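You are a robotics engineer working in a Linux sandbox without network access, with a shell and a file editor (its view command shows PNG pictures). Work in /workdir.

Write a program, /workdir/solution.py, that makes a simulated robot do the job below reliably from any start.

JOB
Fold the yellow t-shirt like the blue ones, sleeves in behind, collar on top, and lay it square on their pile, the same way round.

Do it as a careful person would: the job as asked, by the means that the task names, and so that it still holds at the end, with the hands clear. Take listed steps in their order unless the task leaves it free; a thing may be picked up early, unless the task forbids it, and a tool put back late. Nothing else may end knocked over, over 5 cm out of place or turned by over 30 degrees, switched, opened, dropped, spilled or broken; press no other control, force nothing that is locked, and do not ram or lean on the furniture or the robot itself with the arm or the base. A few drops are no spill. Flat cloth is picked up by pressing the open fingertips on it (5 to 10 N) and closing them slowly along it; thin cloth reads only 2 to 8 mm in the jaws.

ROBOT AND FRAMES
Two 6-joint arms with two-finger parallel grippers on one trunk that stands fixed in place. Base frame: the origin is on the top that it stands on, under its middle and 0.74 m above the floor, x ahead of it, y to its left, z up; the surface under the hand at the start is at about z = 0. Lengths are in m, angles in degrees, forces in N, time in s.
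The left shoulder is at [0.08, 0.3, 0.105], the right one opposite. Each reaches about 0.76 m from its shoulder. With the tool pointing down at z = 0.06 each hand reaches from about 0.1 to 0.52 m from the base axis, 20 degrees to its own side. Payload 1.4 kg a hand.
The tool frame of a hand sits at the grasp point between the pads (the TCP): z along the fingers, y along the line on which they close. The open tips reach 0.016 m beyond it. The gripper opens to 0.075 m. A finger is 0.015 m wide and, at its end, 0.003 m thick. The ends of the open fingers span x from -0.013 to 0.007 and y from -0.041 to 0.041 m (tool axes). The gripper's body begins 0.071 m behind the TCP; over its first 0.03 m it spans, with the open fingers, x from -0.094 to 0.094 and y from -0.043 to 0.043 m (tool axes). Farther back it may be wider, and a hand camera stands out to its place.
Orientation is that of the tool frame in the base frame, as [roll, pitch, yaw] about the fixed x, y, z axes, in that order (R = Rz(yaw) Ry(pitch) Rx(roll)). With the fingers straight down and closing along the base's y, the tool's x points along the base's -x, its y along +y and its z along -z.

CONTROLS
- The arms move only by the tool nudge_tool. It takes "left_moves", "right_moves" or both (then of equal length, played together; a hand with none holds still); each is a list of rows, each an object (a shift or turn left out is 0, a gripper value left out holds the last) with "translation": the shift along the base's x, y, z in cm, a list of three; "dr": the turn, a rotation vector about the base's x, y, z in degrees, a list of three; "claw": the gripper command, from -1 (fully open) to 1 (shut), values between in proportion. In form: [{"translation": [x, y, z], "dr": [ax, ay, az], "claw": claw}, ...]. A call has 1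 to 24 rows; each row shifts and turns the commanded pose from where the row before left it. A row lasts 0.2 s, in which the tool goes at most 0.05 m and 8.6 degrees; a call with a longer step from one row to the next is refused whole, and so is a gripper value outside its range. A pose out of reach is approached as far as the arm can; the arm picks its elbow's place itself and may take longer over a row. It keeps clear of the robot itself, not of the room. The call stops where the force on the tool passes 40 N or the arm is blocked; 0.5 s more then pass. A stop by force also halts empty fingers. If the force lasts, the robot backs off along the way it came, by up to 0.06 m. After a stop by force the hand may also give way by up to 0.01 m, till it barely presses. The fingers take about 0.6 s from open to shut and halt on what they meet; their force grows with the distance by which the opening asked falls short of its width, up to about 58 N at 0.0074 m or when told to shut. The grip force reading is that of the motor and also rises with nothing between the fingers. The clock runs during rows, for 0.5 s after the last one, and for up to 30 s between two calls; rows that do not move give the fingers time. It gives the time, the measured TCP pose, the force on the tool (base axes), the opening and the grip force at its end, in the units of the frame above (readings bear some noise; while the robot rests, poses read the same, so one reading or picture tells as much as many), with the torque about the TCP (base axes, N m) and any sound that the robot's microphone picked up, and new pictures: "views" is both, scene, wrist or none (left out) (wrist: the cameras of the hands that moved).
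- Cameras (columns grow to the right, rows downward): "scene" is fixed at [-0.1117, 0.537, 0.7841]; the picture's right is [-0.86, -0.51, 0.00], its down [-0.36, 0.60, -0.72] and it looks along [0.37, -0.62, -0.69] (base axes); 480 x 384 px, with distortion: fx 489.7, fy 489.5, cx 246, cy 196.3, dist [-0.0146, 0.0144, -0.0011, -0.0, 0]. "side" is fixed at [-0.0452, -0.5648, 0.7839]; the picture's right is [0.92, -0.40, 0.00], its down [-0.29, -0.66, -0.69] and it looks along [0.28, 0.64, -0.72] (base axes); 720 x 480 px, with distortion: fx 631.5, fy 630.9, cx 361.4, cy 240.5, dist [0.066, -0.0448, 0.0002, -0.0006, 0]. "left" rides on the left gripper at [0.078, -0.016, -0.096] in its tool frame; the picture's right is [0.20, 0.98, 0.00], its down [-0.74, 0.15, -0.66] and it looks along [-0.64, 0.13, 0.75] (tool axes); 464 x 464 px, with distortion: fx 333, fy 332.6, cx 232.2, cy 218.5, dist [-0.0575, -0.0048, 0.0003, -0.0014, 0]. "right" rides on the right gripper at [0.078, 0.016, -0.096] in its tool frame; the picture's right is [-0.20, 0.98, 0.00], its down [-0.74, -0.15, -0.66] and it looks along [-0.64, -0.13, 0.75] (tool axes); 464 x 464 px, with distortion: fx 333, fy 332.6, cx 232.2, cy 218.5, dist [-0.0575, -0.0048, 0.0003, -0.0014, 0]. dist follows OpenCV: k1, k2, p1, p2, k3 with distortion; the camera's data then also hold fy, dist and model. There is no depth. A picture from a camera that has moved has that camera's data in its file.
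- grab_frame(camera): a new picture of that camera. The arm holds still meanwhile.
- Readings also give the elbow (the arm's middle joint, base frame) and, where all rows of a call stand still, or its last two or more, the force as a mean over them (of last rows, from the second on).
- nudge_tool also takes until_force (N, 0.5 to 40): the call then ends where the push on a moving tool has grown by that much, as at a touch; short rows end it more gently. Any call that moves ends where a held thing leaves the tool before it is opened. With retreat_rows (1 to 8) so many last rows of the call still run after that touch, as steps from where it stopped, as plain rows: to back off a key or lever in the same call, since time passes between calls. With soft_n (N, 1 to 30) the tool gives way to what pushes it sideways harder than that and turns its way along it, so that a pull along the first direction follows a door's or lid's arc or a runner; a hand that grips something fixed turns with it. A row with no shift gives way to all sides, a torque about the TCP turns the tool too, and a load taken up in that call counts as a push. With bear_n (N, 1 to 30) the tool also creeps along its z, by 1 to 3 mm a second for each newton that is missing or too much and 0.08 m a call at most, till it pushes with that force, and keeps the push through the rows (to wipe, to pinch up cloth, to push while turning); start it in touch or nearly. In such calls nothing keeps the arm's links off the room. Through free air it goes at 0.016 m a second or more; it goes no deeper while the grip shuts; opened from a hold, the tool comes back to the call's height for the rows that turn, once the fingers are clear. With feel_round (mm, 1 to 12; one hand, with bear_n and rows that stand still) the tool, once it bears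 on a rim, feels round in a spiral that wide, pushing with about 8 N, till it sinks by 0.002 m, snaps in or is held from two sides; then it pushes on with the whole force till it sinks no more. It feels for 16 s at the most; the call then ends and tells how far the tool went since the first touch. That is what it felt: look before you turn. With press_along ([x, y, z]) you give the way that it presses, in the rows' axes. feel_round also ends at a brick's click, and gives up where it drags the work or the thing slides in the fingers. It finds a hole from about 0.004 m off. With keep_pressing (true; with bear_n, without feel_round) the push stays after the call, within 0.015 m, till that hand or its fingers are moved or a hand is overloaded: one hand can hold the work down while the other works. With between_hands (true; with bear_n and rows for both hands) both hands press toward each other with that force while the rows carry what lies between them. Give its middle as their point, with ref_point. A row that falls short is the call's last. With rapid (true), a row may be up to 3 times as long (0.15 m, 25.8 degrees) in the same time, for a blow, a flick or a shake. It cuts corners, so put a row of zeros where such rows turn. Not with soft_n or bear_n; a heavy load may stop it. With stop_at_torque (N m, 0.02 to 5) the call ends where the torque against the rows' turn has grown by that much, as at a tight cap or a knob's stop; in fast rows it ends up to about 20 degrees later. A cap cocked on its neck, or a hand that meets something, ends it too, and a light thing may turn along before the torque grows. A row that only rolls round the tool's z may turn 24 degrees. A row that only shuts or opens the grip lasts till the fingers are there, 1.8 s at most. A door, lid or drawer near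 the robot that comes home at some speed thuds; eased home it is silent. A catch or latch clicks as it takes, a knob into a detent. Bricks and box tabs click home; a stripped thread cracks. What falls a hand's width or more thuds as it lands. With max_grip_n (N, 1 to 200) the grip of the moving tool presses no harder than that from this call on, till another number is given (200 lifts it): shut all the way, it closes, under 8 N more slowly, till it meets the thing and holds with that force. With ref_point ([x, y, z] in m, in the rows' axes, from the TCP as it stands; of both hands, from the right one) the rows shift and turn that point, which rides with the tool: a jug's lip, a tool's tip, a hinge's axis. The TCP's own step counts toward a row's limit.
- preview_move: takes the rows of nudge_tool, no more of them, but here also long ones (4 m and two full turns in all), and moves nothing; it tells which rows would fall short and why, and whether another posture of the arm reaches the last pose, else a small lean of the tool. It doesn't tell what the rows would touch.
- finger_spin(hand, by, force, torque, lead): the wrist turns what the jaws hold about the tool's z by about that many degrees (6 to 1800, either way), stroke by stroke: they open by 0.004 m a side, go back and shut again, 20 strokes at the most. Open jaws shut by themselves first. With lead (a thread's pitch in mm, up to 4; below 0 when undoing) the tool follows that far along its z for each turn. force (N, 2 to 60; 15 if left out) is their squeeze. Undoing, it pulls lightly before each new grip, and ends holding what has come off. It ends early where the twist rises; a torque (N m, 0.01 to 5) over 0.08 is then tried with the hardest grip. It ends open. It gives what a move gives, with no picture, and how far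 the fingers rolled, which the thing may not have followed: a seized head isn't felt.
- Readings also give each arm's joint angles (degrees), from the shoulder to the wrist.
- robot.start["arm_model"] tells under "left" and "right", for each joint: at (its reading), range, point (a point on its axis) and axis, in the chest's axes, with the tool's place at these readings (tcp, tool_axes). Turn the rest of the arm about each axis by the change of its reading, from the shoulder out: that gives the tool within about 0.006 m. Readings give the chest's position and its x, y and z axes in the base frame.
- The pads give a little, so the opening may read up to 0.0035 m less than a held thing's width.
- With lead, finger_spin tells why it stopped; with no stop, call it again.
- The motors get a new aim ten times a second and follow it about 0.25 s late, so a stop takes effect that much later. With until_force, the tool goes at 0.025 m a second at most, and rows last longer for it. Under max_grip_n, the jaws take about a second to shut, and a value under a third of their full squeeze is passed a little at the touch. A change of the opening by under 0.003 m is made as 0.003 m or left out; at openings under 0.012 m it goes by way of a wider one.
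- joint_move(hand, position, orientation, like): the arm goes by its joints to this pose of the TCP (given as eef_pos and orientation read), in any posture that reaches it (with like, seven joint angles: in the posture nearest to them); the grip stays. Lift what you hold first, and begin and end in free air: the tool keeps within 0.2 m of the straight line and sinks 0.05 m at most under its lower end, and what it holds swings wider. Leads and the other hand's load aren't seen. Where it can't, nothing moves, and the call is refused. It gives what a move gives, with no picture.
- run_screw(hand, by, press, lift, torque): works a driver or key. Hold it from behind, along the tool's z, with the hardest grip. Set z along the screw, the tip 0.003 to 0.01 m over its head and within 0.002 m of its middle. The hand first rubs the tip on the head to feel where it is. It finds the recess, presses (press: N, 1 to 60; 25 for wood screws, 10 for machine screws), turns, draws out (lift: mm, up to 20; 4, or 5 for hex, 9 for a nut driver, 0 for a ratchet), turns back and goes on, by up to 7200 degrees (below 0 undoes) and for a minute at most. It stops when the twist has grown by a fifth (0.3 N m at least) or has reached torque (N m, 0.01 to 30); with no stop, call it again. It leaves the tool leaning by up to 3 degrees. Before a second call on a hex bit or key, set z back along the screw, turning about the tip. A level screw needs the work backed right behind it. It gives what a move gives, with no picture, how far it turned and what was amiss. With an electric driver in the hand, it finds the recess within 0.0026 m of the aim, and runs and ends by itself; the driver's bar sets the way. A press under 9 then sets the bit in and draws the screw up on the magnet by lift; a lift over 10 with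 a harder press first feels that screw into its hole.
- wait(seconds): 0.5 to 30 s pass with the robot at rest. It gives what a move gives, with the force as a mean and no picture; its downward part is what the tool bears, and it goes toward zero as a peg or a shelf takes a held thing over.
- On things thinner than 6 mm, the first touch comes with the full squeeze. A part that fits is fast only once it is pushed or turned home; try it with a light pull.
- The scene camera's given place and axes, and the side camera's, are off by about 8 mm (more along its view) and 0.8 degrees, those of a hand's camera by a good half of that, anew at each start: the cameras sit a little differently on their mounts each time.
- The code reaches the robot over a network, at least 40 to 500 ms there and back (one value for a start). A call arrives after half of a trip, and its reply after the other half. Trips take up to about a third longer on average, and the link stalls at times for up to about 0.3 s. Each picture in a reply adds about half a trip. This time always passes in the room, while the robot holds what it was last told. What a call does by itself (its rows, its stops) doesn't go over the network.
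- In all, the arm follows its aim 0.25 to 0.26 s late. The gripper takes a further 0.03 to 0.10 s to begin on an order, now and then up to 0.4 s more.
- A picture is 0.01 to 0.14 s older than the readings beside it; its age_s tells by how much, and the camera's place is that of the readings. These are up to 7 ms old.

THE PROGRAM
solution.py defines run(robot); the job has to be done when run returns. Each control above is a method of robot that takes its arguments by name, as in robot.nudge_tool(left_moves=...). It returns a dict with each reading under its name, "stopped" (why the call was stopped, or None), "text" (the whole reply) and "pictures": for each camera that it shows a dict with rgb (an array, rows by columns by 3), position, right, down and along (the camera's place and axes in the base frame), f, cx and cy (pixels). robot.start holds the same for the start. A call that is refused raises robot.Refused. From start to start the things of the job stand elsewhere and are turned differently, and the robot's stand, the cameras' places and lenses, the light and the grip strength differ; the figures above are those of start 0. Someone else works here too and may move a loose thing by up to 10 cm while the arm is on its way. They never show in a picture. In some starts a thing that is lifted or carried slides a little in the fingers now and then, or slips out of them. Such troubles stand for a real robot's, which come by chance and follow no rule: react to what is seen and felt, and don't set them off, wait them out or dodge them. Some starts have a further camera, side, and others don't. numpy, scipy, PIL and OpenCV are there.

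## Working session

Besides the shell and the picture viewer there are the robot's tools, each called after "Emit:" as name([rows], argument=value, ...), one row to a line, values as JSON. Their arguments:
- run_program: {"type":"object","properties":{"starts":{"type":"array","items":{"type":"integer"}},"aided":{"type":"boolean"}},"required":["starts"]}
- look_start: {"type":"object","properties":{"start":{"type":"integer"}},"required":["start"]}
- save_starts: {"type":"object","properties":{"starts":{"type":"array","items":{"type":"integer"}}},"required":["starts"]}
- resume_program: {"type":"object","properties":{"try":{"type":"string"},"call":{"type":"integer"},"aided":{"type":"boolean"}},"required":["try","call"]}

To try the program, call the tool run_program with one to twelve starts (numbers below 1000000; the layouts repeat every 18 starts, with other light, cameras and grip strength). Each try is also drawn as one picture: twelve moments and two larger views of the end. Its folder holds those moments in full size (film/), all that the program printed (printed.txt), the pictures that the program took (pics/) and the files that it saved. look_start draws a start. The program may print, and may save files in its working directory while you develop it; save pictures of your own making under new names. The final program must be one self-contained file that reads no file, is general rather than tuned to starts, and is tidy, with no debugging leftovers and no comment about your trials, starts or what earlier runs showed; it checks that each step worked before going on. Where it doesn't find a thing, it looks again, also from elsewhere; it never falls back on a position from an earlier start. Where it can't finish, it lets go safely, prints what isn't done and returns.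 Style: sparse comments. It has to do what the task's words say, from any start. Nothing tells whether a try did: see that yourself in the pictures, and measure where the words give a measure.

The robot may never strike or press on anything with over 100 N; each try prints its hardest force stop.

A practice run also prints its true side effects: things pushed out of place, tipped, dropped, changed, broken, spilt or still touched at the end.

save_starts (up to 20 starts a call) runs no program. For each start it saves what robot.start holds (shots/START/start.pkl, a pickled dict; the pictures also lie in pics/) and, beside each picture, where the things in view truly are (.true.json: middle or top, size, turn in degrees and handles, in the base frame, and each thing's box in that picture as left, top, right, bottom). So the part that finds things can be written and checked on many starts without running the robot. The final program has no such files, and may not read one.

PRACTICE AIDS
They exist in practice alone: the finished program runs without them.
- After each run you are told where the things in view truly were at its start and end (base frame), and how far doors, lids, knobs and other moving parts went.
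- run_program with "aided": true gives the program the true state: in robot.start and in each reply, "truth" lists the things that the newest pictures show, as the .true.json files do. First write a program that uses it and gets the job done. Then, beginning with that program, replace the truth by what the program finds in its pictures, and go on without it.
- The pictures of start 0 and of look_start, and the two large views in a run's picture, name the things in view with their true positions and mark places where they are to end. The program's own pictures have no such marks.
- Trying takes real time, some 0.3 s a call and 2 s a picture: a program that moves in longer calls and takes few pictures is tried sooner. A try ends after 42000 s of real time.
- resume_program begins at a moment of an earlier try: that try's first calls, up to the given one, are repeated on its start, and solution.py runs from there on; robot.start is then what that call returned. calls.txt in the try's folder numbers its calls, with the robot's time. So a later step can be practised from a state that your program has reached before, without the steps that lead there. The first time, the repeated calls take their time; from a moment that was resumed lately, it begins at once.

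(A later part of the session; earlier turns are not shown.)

```bash
cd /workdir && ls && wc -l src/*.py
```

```text
__pycache__
dev
mk.sh
mk2.sh
pics
runs
shots
solution.py
src
start0
v
  163 src/a_kin.py
  280 src/b_plan.py
  337 src/c_cam.py
  264 src/d_rig.py
  206 src/e_shirt.py
  120 src/f_room.py
  439 src/g_job.py
 1809 total
```

```bash
cd /workdir && cat src/g_job.py
```

```text
# The job: spread the t-shirt face down, fold in both sides, fold it in half and lay it on the pile.

MOST_MOVES = 90


class Untidy(Exception):
    """The cloth doesn't lie as the next step needs it, so it has to be spread anew."""


def assignments(grasps, *later):
    """The ways to share the grasps among the hands, the easiest first."""
    stations = [([g.held for g in grasps], [g.inward for g in grasps]), *later]
    costs = {hands: sum(holding_cost(hands, *s) for s in stations)
             + sum(dist(g.held, foot(h)[:2]) for h, g in zip(hands, grasps)) for hands in choices(len(grasps))}
    return [{h: grasps[hands.index(h)] for h in HANDS if h in hands}
            for hands in sorted(costs, key=costs.get) if costs[hands] < min(costs.values()) + 20]


def expected_pair(frame, apart, deeper=0.):
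    return [Grasp(frame((x, deeper)), frame.v) for x in (-apart / 2, apart / 2)]


def side_by_side(pair, costs):
    """The ways to share a pair of grasps among the hands, the easier first."""
    return [dict(zip(HANDS, pair[::s])) for cost, s in sorted(zip(costs, (1, -1))) if cost < 250]


class Job:
    def __init__(self, robot):
        self.rig = Rig(robot)
        self.room = self.shape = self.grasps = self.kept = None
        self.place = np.array([.3, 0])
        self.anchors, self.released, self.shunned = [], [], []
        self.moves = self.misses = self.drapes = self.lays = self.repeats = 0
        self.lead = .6

    def observe(self, radius=.28, height=None):
        rig = self.rig
        views = rig.look(dist(GRID, self.place) < radius)
        for _ in range(6):
            shape = Shape(rig, views, height)
            if shape.area < .01:
                region = rig.table
            elif len(views) == 2:
                region = shape.depth > -.04
            elif shape.hidden.sum() > 25 and len(views) < 8:
                region = morph(shape.hidden, cv2.MORPH_DILATE, .025)
            else:
                break
            views += rig.look(region, views)
        else:
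            raise Unfinished('the yellow t-shirt was not found')
        if self.follow_pile(views):
            shape = Shape(rig, views, height)
        self.shape, self.place = shape, shape.middle
        shape.deeper = .006 * min(self.misses, 2)
        shape.shun(self.shunned)
        note(self, views, shape)

    def follow_pile(self, views):
        """Measures the pile anew if enough of it shows, and looks again if it seems to have been moved."""
        rig = self.rig
        for again in (True, False):
            seen = Pile(views, rig.table, rig.pile)
            astray = (seen.mask & (abs(rig.pile.outside(GRID) - .085) < .05)).sum() * CELL ** 2 > .001
            log('PILE score %.2f' % seen.score, 'astray' * bool(astray), 'moved', rig.pile.frame.own(seen.middle), 'turn %.0f' % np.degrees(wrap(angle(seen.way) - angle(rig.pile.way))))
            if seen.score < .22 and not astray:
                return False
            if not again or seen.apart(rig.pile) < .02:
                break
            views = views + rig.look(np.minimum(seen.outside(GRID), rig.pile.outside(GRID)) < .04, views)
        rig.pile = seen
        if seen.apart(self.room.pile) > .02:
            self.room = Room(rig)
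        return True

    def feasible(self, options, release):
        """The hands, path and postures of the first option that the arms can reach."""
        for grasps, path in options:
            Q = self.rig.plan(grasps, path, release)
            if Q is not None:
                return grasps, path, Q
        return None

    def perform(self, plan, release=SWEEP, pace=.025, turn_back=False):
        """Carries out the plan, if there is one."""
        if plan is None:
            return False
        if self.moves >= MOST_MOVES:
            raise Unfinished('the t-shirt could not be folded neatly and stacked')
        self.grasps, path, Q = plan
        self.moves += 1
        self.kept = self.rig.handle(tuple(self.grasps), Q, release, pace, turn_back)
        if self.kept is None:
            self.misses += 1
            self.shunned += [g.edge for g in self.grasps.values()] * (self.misses > 1)
        else:
            self.misses, self.shunned = 0, []
            self.released = [path[-1][h][0][:2] for h in self.kept]
        return True

    def act(self, options, release=SWEEP, **manner):
        return self.perform(self.feasible(options, release), release, **manner)

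    def leeway(self):
        """A factor on all tolerances, which grows as the moves run out."""
        return 1 + hinge(self.moves / MOST_MOVES - .5)

    def shuns(self, grasps):
        return sum(dist(g.edge, p) < .03 for g in grasps for p in self.shunned)

    # Spreading.

    def laying_path(self, grasps, span, length, frame):
        """Lifts the cloth till it hangs free, then draws it down onto the table."""
        held = [g.held for g in grasps.values()]
        middle, half = np.mean(held, 0), (held[0] - held[-1]) / 2
        turn, jaws, twists = laying_turns(grasps, frame)
        start = frame((0, length + .02))
        top, low = length + .03 + .6 * self.rig.ground(start, .06), .05 + self.rig.ground(middle)
        stops = [(middle + (start - middle) * t ** 1.5, low + (top - low) * min(1, 1.25 * t), t)
                 for t in np.linspace(0, 1, 6)[1:]]
        stops += [(start + (frame((0, .045)) - start) * (t + self.lead * t * (1 - t)), top + (.035 - top) * t, 1)
                  for t in np.linspace(0, 1, 6)[1:]]
        slant, path = -span / 2 * (frame.u @ frame.v) * at(frame.v, 1), []
        for m, z, t in stops:
            arm = at(heading(angle(half) + turn * t) * (dist(half, 0) * (1 - t) + span / 2 * t)) + t * min(z / .15, 1) * slant
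            path.append({h: (at(m, z) + SIDE[h] * arm, rotated(g.inward, twists[h] * t)) for h, g in grasps.items()})
        return path + [{h: (at(frame((SIDE[h] * (span / 2 - .005 * (span > 0)), 0)), .01), jaws[h]) for h in grasps}]

    def lay(self, grasps, span, length, frame):
        """Lays the cloth down in this frame, if the arms can reach."""
        if not self.act([(grasps, self.laying_path(grasps, span, length, frame))], pace=.04):
            return False
        if self.kept:
            self.place = frame((0, length / 2))
        if self.kept is not None:
            self.drapes = self.drapes + 1 if len(grasps) == len(self.kept) == 1 else 0
        return True

    def lay_out(self, grasps, span, length):
        """Lays the cloth where both hands can get at its corners."""
        frames = lay_frames()
        cost = self.room.floor(frames, lattice(max(.17, .85 * span), .01, length))
        cost += 1.5 * dist(frames((0, length / 2)), (.27, 0))
        pairs = [[(s * (span / 2 + .02), 0), (s * .115, .275)] for s in (1, -1)] if span else [[(0, 0), (0, length)]]
        for pair in pairs:
            cost += easiest(([frames(p) for p in pair], [None] * 2))
            cost += sum(self.room.crowding(frames(p), .08) for p in pair) / 4 / len(pairs)
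        log('LAY', 'span %.3f cost %.1f' % (span, cost.min()))
        return any(self.lay(hands, span, length, frames[i]) for hands in assignments(grasps)
                   for i in best_frames(frames, cost + laying_cost(frames, hands, span, length), 25))

    def pinching_cost(self, found):
        grasps = [g for g, _, _ in found]
        return easiest(([g.held for g in grasps], [g.inward for g in grasps])) + 10 * self.shuns(grasps) + sum(
            doubt + 30 * self.rig.hazard(g.edge, g.inward) ** 2
            + (2 + 3 * self.lays) * any(dist(g.edge, p) < .06 for p in self.released) for g, _, doubt in found)

    def hang_by_side(self, lie, insistence):
        """Hangs the t-shirt from one side's hem corner and cuff, and lays it down, face down if it can."""
        sites, plans, slant = self.room.sites, [], heading(np.radians((17, 17, 14.5, 19.5)[self.lays % 4]))
        for s in (1, -1):
            found = [lie.grasp((name, s)) for name in ('hem', 'cuff')]
            again = all(found) and all(any(dist(g.edge, p) < .06 for p in self.released) for g, _, _ in found)
            if not all(found) or again and self.repeats > 1:
                continue
            (first, hem, _), (second, cuff, _) = found
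            span, base = dist(hem, cuff) + .025, self.room.costs - self.room.costs.min() + self.pinching_cost(found)
            for (awkward, grasps), flip in product(zip((0, 12), assignments([first, second])), (1, -1)):
                shirts = Frame(sites.origin, flip * sites.u, sites.v)
                line = unit(cuff - hem) * (1 if grasps['left'] is second else -1)
                frames = Frame(shirts((hem + cuff) / 2), shirts.direction(line), shirts.direction(slant * (-s, 1)))
                cost = base + awkward + laying_cost(frames, grasps, span, .41) + insistence * (flip * lie.face() > 0)
                plans += [(cost[i], grasps, span, frames[i], [(p, shirts[i](p)) for p in (hem, cuff)], again, sites[i], flip)
                          for i in best_frames(frames, cost, 60)]
        for cost, grasps, span, frame, anchors, again, site, flip in sorted(plans, key=lambda plan: plan[0])[:12]:
            log('SIDE LAY cost %.1f span %.3f face' % (cost, span), lie.face(), 'then', flip * lie.face(), *[a[0] for a in anchors], 'site', site(CENTRE), np.degrees(angle(site.v)).round(), 'slant %.1f lead %.1f again %d' % (np.degrees(angle(slant)), self.lead, again))
            if cost < 140 and self.lay(grasps, span, .41, frame):
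                self.anchors, self.repeats = anchors * (self.kept == HANDS), again * (self.repeats + 1)
                return True
        self.repeats = 0
        return False

    def hang_by_pair(self, lie):
        """Hangs the t-shirt from two known points, such that one side's hem corner and cuff come to lie free."""
        options = []
        for found in combinations([g for g in map(lie.grasp, POINTS) if g], 2):
            (first, a, _), (second, b, _) = found
            normal = across(unit(b - a))
            free = max(min(exposure(POINTS[name, s][0], normal, (a - CENTRE) @ normal) for name in ('hem', 'cuff'))
                       for s in (1, -1))
            cost = self.pinching_cost(found) + 12 * all(
                any(dist(g.edge, p) < .05 for p in self.released) for g in (first, second))
            if dist(a, b) > .22 and free > .012 and cost < 25:
                length = abs((OUTLINE - a) @ normal).max()
                options.append((cost - 100 * min(free, .05), [first, second], min(dist(a, b) + .015, .43), length))
        log('PAIR', len(options))
        return any(self.lay_out(*option[1:]) for option in sorted(options, key=lambda o: o[0])[:2])

    def hang_by_tips(self):
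        """The end that hangs lowest is a corner, and what hangs lowest from a corner is the one opposite."""
        shape, released = self.shape, self.released
        cost = .3 * shape.bluntness + .004 * np.minimum(*(reach_cost(h, shape.rim) for h in HANDS))
        if len(released) == 1:
            ends = [shape.grasp(cost + s * dist(shape.rim, released[0])) for s in (1, -1)]
            length = dist(ends[0].edge, ends[1].edge)
            log('TIPS', 'length %.3f' % length)
            if length > (.35 if self.drapes > 1 else .395) and self.pinching_cost([(g, 0, 0) for g in ends]) < 30:
                if self.lay_out(ends, min(length - .003, .43), .27):
                    return True
            if self.drapes < 3:
                cost = cost - dist(shape.rim, released[0])
            else:
                released, self.drapes = [g.edge for g in ends], 0
        if len(released) == 2:
            aside = abs((shape.rim - released[0]) @ across(unit(released[1] - released[0])))
            cost = cost - aside + sum(hinge(.12 - dist(shape.rim, p)) for p in released)
        cost = cost + 10 * (self.rig.hazard(shape.rim, shape.inward) >= 1)
        for _ in range(6):
            grasp = shape.grasp(cost)
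            if cost.min() < 5 and self.lay_out([grasp], 0, .44):
                return True
            cost = cost + (dist(shape.rim, grasp.edge) < .05)
        return False

    def hang_by_middle(self):
        """Picks the cloth up with both fingers on it, which leaves what lies under it in place."""
        rig, points = self.rig, self.shape.points
        cost = .003 * np.minimum(*(reach_cost(h, points) for h in HANDS)) - lookup(self.shape.depth, points)
        p = points[(cost + hinge(.04 - abs(rig.pile.outside(points)))).argmin()]
        level = rig.ground(p) - .006 * (1 + min(self.misses, 2))
        log('MIDDLE')
        return any(self.lay_out([Grasp(p - .009 * d, d, level, 0)], 0, .4) for d in (across(unit(p)), unit(p)))

    def spread(self):
        """Works on till the t-shirt lies flat and face down where it can be folded."""
        self.lays = 0
        while True:
            lie, self.anchors = Lie(self.shape, self.anchors), []
            log('LIE area %.3f error %.1f flap %.2f wrinkles %.0f rough %.2f size' % (self.shape.area, 1000 * lie.error, lie.flap, 1000 * self.shape.wrinkles, lie.roughness()), lie.size, 'at', lie.frame(CENTRE), np.degrees(angle(lie.frame.v)).round(), 'print', len(self.shape.print), 'face', lie.face())
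            flat = lie.roughness() < self.leeway() + .05 * hinge(self.lays - 1)
            if lie.face() < 0 and lie.unfolded and flat and self.can_finish(lie):
                return lie
            known = lie.known and self.lays < 6
            if known and self.hang_by_side(lie, 80 if lie.roughness() < 1.3 else 20 + 15 * self.lays):
                self.lays += self.kept is not None
            elif known and self.hang_by_pair(lie):
                self.lays += self.lays > 0
            elif self.hang_by_tips() or self.hang_by_middle():
                self.lays = min(self.lays, 2)
            else:
                raise Unfinished('the yellow t-shirt is out of reach')
            self.observe()

    # Folding.

    def folding_path(self, grasps, on, normal, height, arch):
        """Takes the grasped points over a line to their mirror images."""
        path = []
        for t in np.linspace(0, 1, 7)[1:]:
            path.append({})
            for h, g in grasps.items():
                d, goal = (g.held - on) @ normal, mirrored(g.inward, 0, normal)
                jaws = rotated(g.inward, t * wrap(angle(goal) - angle(g.inward), np.pi)) if t < 1 else goal
                z = self.rig.ground(g.held) * (1 - t) + height + arch * d * np.sin(np.pi * t)
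                path[-1][h] = at(g.held - t * (2 * d + g.slack) * normal, z), jaws
        return path

    def side_tips(self, shirt, size, s, first=True):
        """Pinches at the hem corner and cuff of one side, as far as they lie beyond the line of its fold."""
        tips = []
        for name, out in (('hem', (s * .85, -.53)), ('cuff', (s * .96, .27))):
            own, inward = POINTS[name, s]
            g = self.shape.grasp_tip(shirt(own * size), shirt.direction(out), .055, -.6 * s * shirt.u)
            g.slack = first * .6 * np.clip(s * (own + BITE * inward - shirt.own(g.held))[0], 0, .03)
            tips += [g] * bool(s * shirt.own(g.edge)[0] > FOLD + (.02 if first else .03))
        return tips

    def side_options(self, shirt, s, tips, height):
        on, normal = shirt((s * FOLD, 0)), s * shirt.u
        ends = [mirrored(g.held, on, normal) for g in tips], [mirrored(g.inward, 0, normal) for g in tips]
        return ((hands, self.folding_path(hands, on, normal, height, .9)) for hands in assignments(tips, ends))

    def towing_options(self, how, pair):
        pulls = np.linspace(0, abs(how.shift), 5)[1:]
        for grasps in side_by_side(pair(how.towed, PAIR), self.room.towing_costs(how)):
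            yield grasps, [{h: (at(g.pinched - d * g.inward, z), g.inward) for h, g in grasps.items()}
                           for d, z in zip(pulls, (.022, .022, .022, .012))]

    def doubling_options(self, how, pair):
        for grasps in side_by_side(pair(how.collar, PAIR, .006), self.room.doubling_costs(how)):
            yield grasps, self.folding_path(grasps, how.collar((0, how.line)), -how.collar.v, .022, .7)

    def halving_plan(self, strip, length, pair):
        """The first move of the easiest way to fold the strip in half such that the pile can be reached afterwards."""
        ways = [Halving(strip, length, shift) for shift in Halving.SHIFTS]
        for how in sorted(ways, key=self.room.halving_cost)[:4]:
            log('HALVING %.2f cost %.0f' % (how.shift, self.room.halving_cost(how)))
            plan = (self.feasible(self.carrying_options(expected_pair(how.packet, PAIR), how.packet, PACKET[1]), WITHDRAW)
                    and self.feasible(self.doubling_options(how, expected_pair if how.shift else pair), VARIANT['half']))
            if plan and how.shift:
                plan = self.feasible(self.towing_options(how, pair), VARIANT['half'])
            if plan:
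                return plan
        return None

    def can_finish(self, lie):
        """Whether the t-shirt could be folded where it lies and then be brought to the pile."""
        shirt = lie.frame
        log('FOLDING COST', self.room.folding_cost(shirt), self.room.costs.min())
        if self.room.folding_cost(shirt) > self.room.costs.min() + 60 + 15 * self.lays:
            return False
        for s in (1, -1):
            tips = self.side_tips(shirt, lie.size, s)
            if len(tips) < 2 or not self.feasible(self.side_options(shirt, s, tips, .015), SWEEP):
                return False
        return bool(self.halving_plan(shirt, STRIP, expected_pair))

    def follow(self, shirt, kept):
        """The t-shirt's frame, shifted so that a part of its rim that wasn't handled lies on the rim again."""
        frames, moved = nearby(shirt(CENTRE), shirt.v, .04, .15)
        misfit = np.mean([np.log1p((lookup(self.shape.depth, frames(p - CENTRE)) / .006) ** 2) for p in kept], 0)
        best = (misfit + 4 * moved).argmin()
        log('FOLLOW', shirt.own(frames.origin[best]) - CENTRE, 'turn %.2f misfit %.2f' % (frames.v[best] @ shirt.u, misfit[best]))
        if misfit[best] > 1.2:
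            raise Untidy('the t-shirt has shifted')
        return upright(frames[best](-CENTRE), frames.v[best])

    def fold_side(self, shirt, size, s, height):
        for tries in range(5):
            tips = self.side_tips(shirt, size, s, not tries)
            if not tips:
                return shirt
            rim = shirt.own(self.shape.rim[::5])
            log('FOLD SIDE', s, [shirt.own(g.edge) for g in tips])
            if tries == 4 or not self.act(self.side_options(shirt, s, tips, height)):
                break
            self.observe(.26, .008)
            shirt = self.follow(shirt, rim[s * rim[:, 0] < .05])
        raise Untidy('a side is not folded in')

    def fold_in_half(self, way):
        for _ in range(6):
            box = Box(self.shape, way)
            log('BOX', box.size, 'filled %.2f jut %.3f wrinkles %.0f' % (box.filled, box.jut, 1000 * self.shape.wrinkles), 'widths', box.widths(), 'bent', box.bent(), 'rough %.2f' % box.strip_roughness())
            if box.strip_roughness() > self.leeway():
                break
            plan = self.halving_plan(box.frame, box.size[1], self.shape.grasp_pair)
            if not self.perform(plan, VARIANT['half'], turn_back=True):
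                break
            log('HALF' if dist(np.mean([p for p, _ in plan[1][-1].values()], 0)[:2], self.grasps['left'].held) > .3 else 'TOW')
            if self.kept:
                middle = np.mean(self.released, 0)
                self.place = middle + .11 * unit(box.middle - middle)
            self.observe(.18, .014)
            packet = Box(self.shape, -box.way)
            if packet.size[1] < .3:
                return packet
        raise Untidy('the t-shirt is not folded in half')

    def fold(self, lie):
        shirt = lie.frame
        first = min((1, -1), key=lambda s: min((dist(shirt((s * .15, .15)), p) for p in self.released), default=0))
        shirt = self.fold_side(shirt, lie.size, first, .011)
        shirt = self.fold_side(shirt, lie.size, -first, .018)
        return self.fold_in_half(shirt.v)

    # Stacking.

    def carrying_path(self, grasps, packet, length):
        """Peels the folded edge up till the cloth hangs free, then draws it down onto the pile."""
        pile, top, hang = self.rig.pile, Pile.HEIGHT, length - BITE
        target = upright(pile.frame((0, .002 - length / 2)), pile.way)
        held = np.array([g.pinched for g in grasps.values()])
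        ends = np.array([target(packet.own(p)) for p in held])
        turn, middle, end = swing(held[0] - held[1], ends[0] - ends[1]), held.mean(0), ends.mean(0)
        lifted, start, high = middle + .8 * hang * packet.v, end + (hang + .06) * pile.way, top + hang + .035
        stops = [(middle + (lifted - middle) * t ** 1.3, .02 + (high - .02) * t, 0) for t in (.25, .5, .75, 1)]
        stops += [(lifted + (start - lifted) * t, high, t) for t in (.2, .4, .6, .8, .96, 1, 1)]
        stops += [(start + (end + .05 * pile.way - start) * t, high + (top + .045 - high) * t, 1) for t in (.33, .67, 1)]
        path = [{h: (at(m + rotated(p - middle, turn * t), z), rotated(packet.v, turn * t)) for h, p in zip(grasps, held)}
                for m, z, t in stops]
        return path + [{h: (at(p, top + .018), pile.way) for h, p in zip(grasps, ends)}]

    def carrying_options(self, pair, packet, length):
        for grasps in side_by_side(pair, self.room.carrying_costs(packet)):
            yield grasps, self.carrying_path(grasps, packet, length)

    def carry(self, box):
        """Takes the folded cloth to the pile, if it is neat."""
        rig = self.rig
        for _ in range(5):
            report(self, box)
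            if max(box.roughness(PACKET - (.008, 0)), box.off_centre() / .022) > 1.3 * self.leeway():
                break
            region = rig.pile.outside(GRID) < .05
            views = rig.look(region)
            self.follow_pile(views + rig.look(region, views))
            pairs = [self.shape.grasp_pair(box.frame, apart) for apart in (np.clip(box.size[0] - .034, PAIR, .15), PAIR - .006)]
            log('CARRY')
            if not self.act((option for pair in pairs for option in self.carrying_options(pair, box.frame, box.size[1])),
                            WITHDRAW, turn_back=True):
                break
            if self.kept == HANDS:
                return
            self.observe(.16, .014)
            box = Box(self.shape, box.way)
        raise Untidy('the folded t-shirt was not brought to the pile')

    def inspect(self):
        """Checks that the cloth lies neatly and square on the pile."""
        self.place = self.rig.pile.middle
        self.observe(.15, Pile.HEIGHT + .014)
        pile = self.rig.pile
        box = Box(self.shape, pile.way)
        turn = abs(wrap(angle(box.way) - angle(pile.way)))
        edges = abs(pile.frame.own(box.middle)) + abs(box.size * (1 + .5 * turn) - PACKET) / 2
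        report(self, box, 'mis %.2f' % max(edges.max() / .022, turn / .17))
        if max(edges.max() / .022, turn / .17, box.roughness(PACKET), box.off_centre() / .025) > self.leeway():
            raise Untidy('the folded t-shirt does not lie neatly on the pile')

    def work(self):
        shape = Shape(self.rig, self.rig.survey())
        self.room, self.place = Room(self.rig), shape.middle if shape.area else self.place
        self.observe(.2)
        while True:
            try:
                self.carry(self.fold(self.spread()))
                return self.inspect()
            except Untidy as why:
                log('UNTIDY', why)
                self.moves += 1
                if self.moves > MOST_MOVES - 10:
                    raise Unfinished(why)
                self.released, self.drapes = [], 0
                self.observe(.22)
```

```bash
cd /workdir && cat src/e_shirt.py src/f_room.py
```

```text
# The t-shirt. Its own coordinates run across from the middle and up from the hem.

HALF = np.array([(.143, 0), (.143, .215), (.185, .205), (.228, .285), (.125, .348), (.048, .383), (0, .372)])
OUTLINE = symmetric(HALF)
BODY = np.delete(OUTLINE, [2, 3, 9, 10], 0)
CENTRE = np.array([0, .19])
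HEM_CORNER, CUFF, PRINT = HALF[0], HALF[3], np.array([0, .232])
POINTS = {(name, s): (HALF[i] * (s, 1), unit(inward) * (s, 1)) for s in (1, -1) for name, i, inward in (
    ('hem', 0, (-1, 1)), ('cuff', 3, (-7, -2)), ('shoulder', 4, (-1, -2)), ('neck', 5, (0, -1)))}
SHEET = np.array([.33, 0])


def rim(mask):
    contours = cv2.findContours(mask.astype(np.uint8), cv2.RETR_EXTERNAL, cv2.CHAIN_APPROX_NONE)[0]
    return ORIGIN + CELL * max(contours, key=len)[:, 0, ::-1]


def mirrored(p, on, normal):
    return p - 2 * ((p - on) @ normal) * normal


IN_SHIRT, IN_BODY = (depth_in(fill(polygon - CENTRE + SHEET)) for polygon in (OUTLINE, BODY))
STITCHES = np.vstack([along(OUTLINE, .03), OUTLINE]) - CENTRE
BULKS = GRID[::20, ::20][IN_SHIRT[::20, ::20] > 0] - SHEET
SURE = np.where(lookup(IN_BODY, STITCHES + SHEET) > -.015, 1, .5)


def cover(p, normal, offset):
    """How far inside the cloth from the other side of a fold a point of the t-shirt lies."""
    p = p - CENTRE
    return lookup(IN_SHIRT, p - 2 * (p @ normal - offset) * normal + SHEET)


def exposure(p, normal, offset):
    return .02 if abs((p - CENTRE) @ normal - offset) < .03 else -cover(p, normal, offset)


class Shape:
    """What the cameras show of the t-shirt from above, and how each point of its rim could be pinched."""

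    def __init__(self, rig, views, height=None):
        maps = [Colours(v, height or rig.ground(GRID) + .005) for v in views]
        self.seen = sum(m.seen for m in maps)
        votes = sum((m.yellow > .22) & m.seen for m in maps)
        against = sum((m.yellow <= .22) & (m.light > 3.1) & m.seen for m in maps)
        mask = (votes > 0) & (against <= self.seen // 4) & morph(rig.table, cv2.MORPH_DILATE, .1)
        mask = largest(morph(morph(mask, cv2.MORPH_OPEN, .002), cv2.MORPH_CLOSE, .004))
        self.mask = ndimage.binary_fill_holes(mask)
        self.points, self.depth = GRID[self.mask], depth_in(self.mask)
        self.area = len(self.points) * CELL ** 2
        self.hidden = (self.seen == 0) & (self.depth > -.01)
        reds = [GRID[morph((m.red > .5) & (m.light > 2.8) & m.seen & (self.depth > .004), cv2.MORPH_OPEN, .002)] for m in maps]
        reds = [red.mean(0) for red in reds if len(red) > max(25, .6 * max(map(len, reds)))]
        self.print = np.mean(reds, 0) if reds else None
        blue = (sum((m.blue > 0) & m.seen for m in maps) > .3 * self.seen) & (rig.pile.outside(GRID) > .02)
        self.printed = bool(reds) or morph(blue & (self.depth > .01), cv2.MORPH_OPEN, .002).sum() > 15
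        plain = [m.seen & (self.depth > .012) & (m.yellow > .22) for m in maps]
        shading = sum(abs(blur(m.light, 1.5, k) - blur(m.light, 6, k)) * k for m, k in zip(maps, plain))
        self.wrinkles = shading.sum() / (np.sum(plain) + 1)
        if self.area:
            self.rim, self.middle = rim(self.mask), self.points.mean(0)
            soft = blur(self.mask, 10)
            self.bluntness = lookup(soft, self.rim)
            self.inward = unit(lookup(np.stack(np.gradient(soft), -1), self.rim))
            self.risk, self.deeper = .1 * rig.hazard(self.rim, self.inward), 0.

    def shun(self, places):
        for p in places:
            self.risk += .03 * (dist(self.rim, p) < .025)

    def grasp(self, cost, bias=0.):
        """The pinch at the point of the rim that costs least."""
        i = (cost + self.risk).argmin()
        inward = unit(self.inward[i] + bias)
        return Grasp(self.rim[i] + self.deeper * inward, inward)

    def grasp_tip(self, near, out, within=.04, bias=0.):
        """The pinch near a place at the point that stands out farthest in a direction."""
        return self.grasp(2 * hinge(dist(self.rim, near) - within) - (self.rim - near) @ out, bias)

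    def grasp_pair(self, frame, apart, deeper=0.):
        """Two pinches side by side on the edge on which the frame stands, the left one first."""
        u, v = frame.own(self.points).T
        return [Grasp(frame((x, v[abs(u - x) < .008].min(initial=.03) + self.deeper + deeper)), frame.v)
                for x in np.array([-.5, .5]) * (apart - .5 * self.deeper)]


class Lie:
    """The t-shirt's outline, shrunk by wrinkles and with at most one fold, fitted to a shape."""

    def __init__(self, shape, anchors=()):
        self.shape, rng = shape, np.random.default_rng(0)
        self.edge = shape.rim[np.linspace(0, len(shape.rim) - 1, 56).astype(int)]
        self.anchors = list(anchors) + [(PRINT, shape.print)] * (shape.print is not None)
        turns = np.radians(range(0, 360, 12))
        X = np.array([(0, 0, a, b, d, .97, .97) for a, b, d in product(turns, turns, (0, .03, .06, .09, .12, .16))]
                     + [(0, 0, a, 0, .3, s, s) for a in turns for s in (.88, .97)])
        seeds = []
        for x in X[np.argsort(self.misfit(X, .03))[:600]]:
            if all(abs(wrap(x[2] - x[3] - s[2] + s[3])) > .4 or abs(x[4] - s[4]) > .05 for s in seeds):
                seeds.append(x)
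        X = np.array(seeds[:24])
        for spread in .88 ** np.arange(28):
            trials = X[:, None] + spread * rng.normal(size=(len(X), 60, 7)) * (.012, .012, .12, .15, .018, .025, .025)
            trials[:, 0] = X
            trials[..., 3:5] *= np.where(trials[..., 4:5] < 0, -1, 1)
            cost = self.misfit(trials, .015 + .015 * spread)
            X = trials[np.arange(len(X)), cost.argmin(1)][np.argsort(cost.min(1))[:max(4, int(34 * spread))]]
        self.error = self.misfit(X[0], .015)
        self.origin, self.turn, self.normal, self.offset, self.size = (a[0] for a in self.unpack(X[0]))
        self.flap = ((BULKS * self.size) @ self.normal > self.offset).mean()
        self.unfolded = self.flap < .12
        self.offset = .3 if self.unfolded else self.offset
        self.known = self.error < .012 + .5 * np.clip(shape.area - .06, 0, .009) and shape.area > .056
        v = heading(self.turn + np.pi / 2)
        self.frame = upright(self.origin - v * CENTRE[1] * self.size[1], v)

    def unpack(self, X):
        X = X[..., None, :]
        normal, offset, turn, size = heading(X[..., 3]), X[..., 4], X[..., 2] - X[..., 3], X[..., 5:]
        beyond = dot(BULKS, normal) - offset
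        alone = 1 - .5 * (lookup(IN_SHIRT, BULKS - 2 * beyond[..., None] * normal + SHEET) > 0)
        middle = ((BULKS - 2 * hinge(beyond)[..., None] * normal) * alone[..., None]).sum(-2) / alone.sum(-1)[..., None]
        return self.shape.middle + X[..., :2] - rotated(middle[..., None, :], turn), turn, normal, offset, size

    def misfit(self, X, scale):
        origin, turn, normal, offset, size = self.unpack(X)

        def laid(p):
            p = p * size
            return origin + rotated(p - 2 * hinge(dot(p, normal) - offset)[..., None] * normal, turn)

        def loss(e):
            return np.log1p((e / scale) ** 2).mean(-1)

        p = rotated(self.edge - origin, -turn)
        room = offset - dot(p, normal)
        both = p / size + SHEET, (p + 2 * room[..., None] * normal) / size + SHEET
        shirt, body = (np.minimum(room, np.maximum(*(lookup(f, q) for q in both))) for f in (IN_SHIRT, IN_BODY))
        total = loss(np.maximum(hinge(-shirt) + .5 * hinge(shirt), body)) + loss(.11 * (size[..., 0, :] - 1))
        total += loss(hinge(-lookup(self.shape.depth, laid(STITCHES))) * SURE)
        if self.anchors:
            own, places = np.moveaxis(self.anchors, 1, 0)
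            total += .15 * np.minimum(*(loss(hinge(dist(laid(own * (s, 1) - CENTRE), places) - .03)) for s in (1, -1)))
        return scale * np.sqrt(total)

    def place(self, p):
        p = (p - CENTRE) * self.size
        return self.origin + rotated(p - 2 * hinge(p @ self.normal - self.offset)[..., None] * self.normal, self.turn)

    def roughness(self):
        """Under 1 if the t-shirt lies flat enough to be folded."""
        frame = upright(self.origin - CENTRE[1] * self.frame.v, self.frame.v)
        lacking = [-lookup(self.shape.depth, frame(p * (s, 1))) / most
                   for p, most in ((HEM_CORNER, .03), (CUFF, .055)) for s in (1, -1)]
        return max(self.error / .0085, self.flap / .07, self.shape.wrinkles / .038, (.118 - self.shape.area) / .009,
                   (1 - self.size.min()) / .06, *lacking)

    def face(self):
        """1 if the main part lies front up, -1 if front down, 0 if that can't be told."""
        beyond = (PRINT - CENTRE) @ self.normal - self.offset
        if abs(beyond) < .03 or not self.shape.printed and cover(PRINT, self.normal, self.offset) > -.015:
            return 0
        return (1 if self.shape.printed else -1) * (1 if beyond < 0 else -1)

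    def grasp(self, name):
        """A grasp at a named point, the point of the t-shirt that it holds and the doubt of that; None if not free."""
        own, inward = POINTS[name]
        place = self.place(own)
        grasp = self.shape.grasp_tip(place, unit(place - self.place(own + .01 * inward)))
        off, held = dist(grasp.edge, place), own + BITE * inward
        if off > .06 or exposure(own + .015 * inward, self.normal, self.offset) < .01:
            return None
        slip = rotated(grasp.held - self.place(held), -self.turn)
        if (held - CENTRE) @ self.normal > self.offset:
            slip = mirrored(slip, 0, self.normal)
        slip = slip - inward * min(slip @ inward, 0)
        return grasp, held + (.9 if self.unfolded else .5) * slip, (300 if self.unfolded else 100) * hinge(off - .015)


class Box:
    """The rectangle that folded cloth fills, with a frame on the middle of the edge opposite the collar."""

    def __init__(self, shape, way):
        self.shape = shape
        self.middle, self.way, self.size = fit_box(shape.points, way)
        self.frame = upright(self.middle - self.way * self.size[1] / 2, self.way)
        self.filled = shape.area / self.size.prod()
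        self.jut = (abs(upright(self.middle, self.way).own(shape.rim)) - self.size / 2).max()
        u, v = self.frame.own(shape.points).T
        rows = [u[abs(v - y) < .005] for y in np.arange(.025, self.size[1] - .045, .01)]
        self.sides = np.array([(-row.min(initial=0), row.max(initial=0)) for row in rows] or [(0, 0)])
        self.crooked = np.ptp(self.sides, axis=0).max()

    def roughness(self, size):
        """Under 1 if the cloth fills a rectangle of about this size with nothing sticking out."""
        return max(*abs(self.size - size) / .024, (1 - self.filled) / .11, self.jut / .015)

    def off_centre(self):
        """How far the print lies from the middle line, if it shows below the collar."""
        if self.shape.print is None:
            return np.inf
        u, v = self.frame.own(self.shape.print)
        return abs(u) if v < .1 else np.inf


# Choosing where on the table to work.

FOLD, STRIP = .087, .37
PACKET = np.array([.172, .189])


def lay_frames():
    """Every way to lay a held edge down: its middle, its direction from right to left, and the way the cloth trails."""
    x, y, a, s = (g.ravel() for g in np.meshgrid(np.arange(.06, .6, .02), np.arange(-.44, .45, .02),
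                                                 np.radians(np.arange(-30, 211, 10)), (1, -1)))
    return Frame(np.c_[x, y], heading(a), s[:, None] * across(heading(a)))


def best_frames(frames, cost, within):
    """The cheapest frames, each clearly apart from those before it."""
    limit, cost = cost.min() + within, cost.copy()
    for _ in range(5):
        i = cost.argmin()
        if cost[i] < limit:
            yield i
        cost[dist(frames.origin, frames.origin[i]) + .25 * dist(frames.v, frames.v[i]) < .08] = np.inf


def lattice(width, first, last):
    return list(product(np.linspace(-.5, .5, 5) * width, np.linspace(first, last, 7)))


def swing(start, end):
    """How far the line from the right hand to the left one turns without the arms crossing."""
    return wrap(angle(end) - np.pi / 2) - wrap(angle(start) - np.pi / 2)


def laying_turns(grasps, frame):
    """How far the hands swing round each other in a lay, and for each the jaws' last direction and their turn."""
    two = len(grasps) == 2
    turn = swing(grasps['left'].held - grasps['right'].held, frame.u) if two else 0
    jaws = {h: unit(frame.direction((-.7 * SIDE[h] * two, 1))) for h in grasps}
    return turn, jaws, {h: turn + wrap(angle(jaws[h]) - angle(g.inward) - turn, np.pi) for h, g in grasps.items()}


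def laying_cost(frames, grasps, span, length):
    turn, jaws, twists = laying_turns(grasps, frames)
    ends = {h: frames((SIDE[h] * span / 2, 0)) for h in grasps}
    starts = {h: p + (length + .02) * frames.v for h, p in ends.items()}
    cost = sum(holding_cost(tuple(grasps), [ends[h] - t * jaws[h] for h in grasps], jaws.values()) for t in (0, .04)) / 2
    for h, g in grasps.items():
        r = dist(starts[h], foot(h)[:2])
        cost += (hinge(r - .58) / .03) ** 2 + (hinge(.24 - r) / .03) ** 2 + (hinge(.07 - starts[h][:, 0]) / .03) ** 2
        cost += .3 * wrist_turn(h, g.held, g.inward, ends[h], twists[h])
    return cost + (crossing_cost(*starts.values()) + .3 * turn ** 2 if len(grasps) == 2 else 0)


class Halving:
    """Folding a strip's collar over onto its hem, after towing the strip along the table by one of its ends."""
    SHIFTS = .06 * np.arange(-4, 4)

    def __init__(self, strip, length, shift):
        self.shift, self.line = shift, length / 2 + .015
        self.towed = strip if shift < 0 else upright(strip((0, length)), -strip.v)
        self.collar = upright(strip((0, length + shift)), -strip.v)
        self.packet = upright(self.collar((0, self.line + .013)), -strip.v)


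class Room:
    """How well each place suits the folding, given the table, what lies on it and the arms' reach."""

    def __init__(self, rig):
        self.pile = rig.pile
        self.unfit = blur(600 * hinge(.01 - depth_in(rig.table)) + 25 * rig.ground(GRID, .015) / Pile.HEIGHT
                          + 40 * (TO_STAND < 0) + 150 * rig.clutter, 4)
        landing = {s: solve(rig, {h: [key(at(self.pile.frame((-s * SIDE[h] * PAIR / 2, v)), z), self.pile.way, SIDE_BY_SIDE[kind])
                                 for v, z, kind in ((.13, .25, LOOSE), (0, .14, LOOSE), (-.085, .06, RELEASE))]
                             for h in HANDS}, close=True)[2] for s in (1, -1)}
        self.landing = {s: min(.5 * (cost - min(landing.values())), 80) for s, cost in landing.items()}
        log('LANDING', landing)
        x, y, a = np.meshgrid(np.arange(.14, .58, .015), np.arange(-.39, .4, .015), np.arange(24) * np.pi / 12, indexing='ij')
        sites = upright(np.stack([x, y], -1) - CENTRE[1] * heading(a), heading(a))
        cost = self.folding_cost(sites)
        cost = ndimage.gaussian_filter(cost.clip(0, cost.min() + 120), (.8, .8, .45), mode=('nearest', 'nearest', 'wrap'))
        self.sites, self.costs = (part[cost < cost.min() + 70] for part in (sites, cost))

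    def floor(self, frame, points):
        return np.mean([lookup(self.unfit, frame(p)) for p in points], 0)

    def crowding(self, p, room):
        return np.clip((room - self.pile.outside(p)) / .001, 0, 40)

    def folding_cost(self, shirt):
        """How hard it is to fold a t-shirt that lies in this frame and to bring it to the pile."""
        cost = 2 * self.floor(shirt, lattice(.2, -.03, .4)) + self.floor(shirt, along(OUTLINE, .08))
        for s in (1, -1):
            ends = [POINTS[name, s][0] - (s * .012, 0) for name in ('hem', 'cuff')]
            places, folded = [shirt(p) for p in ends], [shirt((2 * s * FOLD - u, v)) for u, v in ends]
            cost = cost + easiest((places, [shirt.u] * 2), (folded, [shirt.u] * 2))
            cost = cost + sum(np.minimum(self.crowding(p, .06), 15 + hinge(self.pile.outside(p) + .035) / .001) for p in places)
        return cost + np.min([self.halving_cost(Halving(shirt, STRIP, shift)) for shift in Halving.SHIFTS], 0)

    def pair_costs(self, end, *stations):
        """Costs of holding an end at places along the strip, with the left hand on the left and on the right."""
        cost = sum(self.crowding(end((u, v)), .045) for u in (-.07, .07) for v, _ in stations)
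        return [cost + sum(weight * pair_cost(end((0, v + .012)), s * end.v) for v, weight in stations) for s in (1, -1)]

    def towing_costs(self, how):
        return self.pair_costs(how.towed, (0, 1), (-abs(how.shift), .3))

    def doubling_costs(self, how):
        return self.pair_costs(how.collar, (0, 1), (how.line, .1), (2 * how.line - .025, .4))

    def carrying_costs(self, packet):
        turns = {s: angle(s * self.pile.way) - angle(s * packet.v) for s in (1, -1)}
        return [pair_cost(packet((0, .012)), s * packet.v) + self.landing[s] + turn ** 2 + (hinge(abs(turn) - 2.4) / .13) ** 2
                for s, turn in turns.items()]

    def halving_cost(self, how):
        cost = np.minimum(*self.doubling_costs(how)) + np.minimum(*self.carrying_costs(how.packet))
        if how.shift:
            cost = cost + 10 + 10 * (how.shift > 0) + 20 * abs(how.shift) + np.minimum(*self.towing_costs(how))
        return cost + 3 * self.floor(how.packet, lattice(.2, 0, .2))
```

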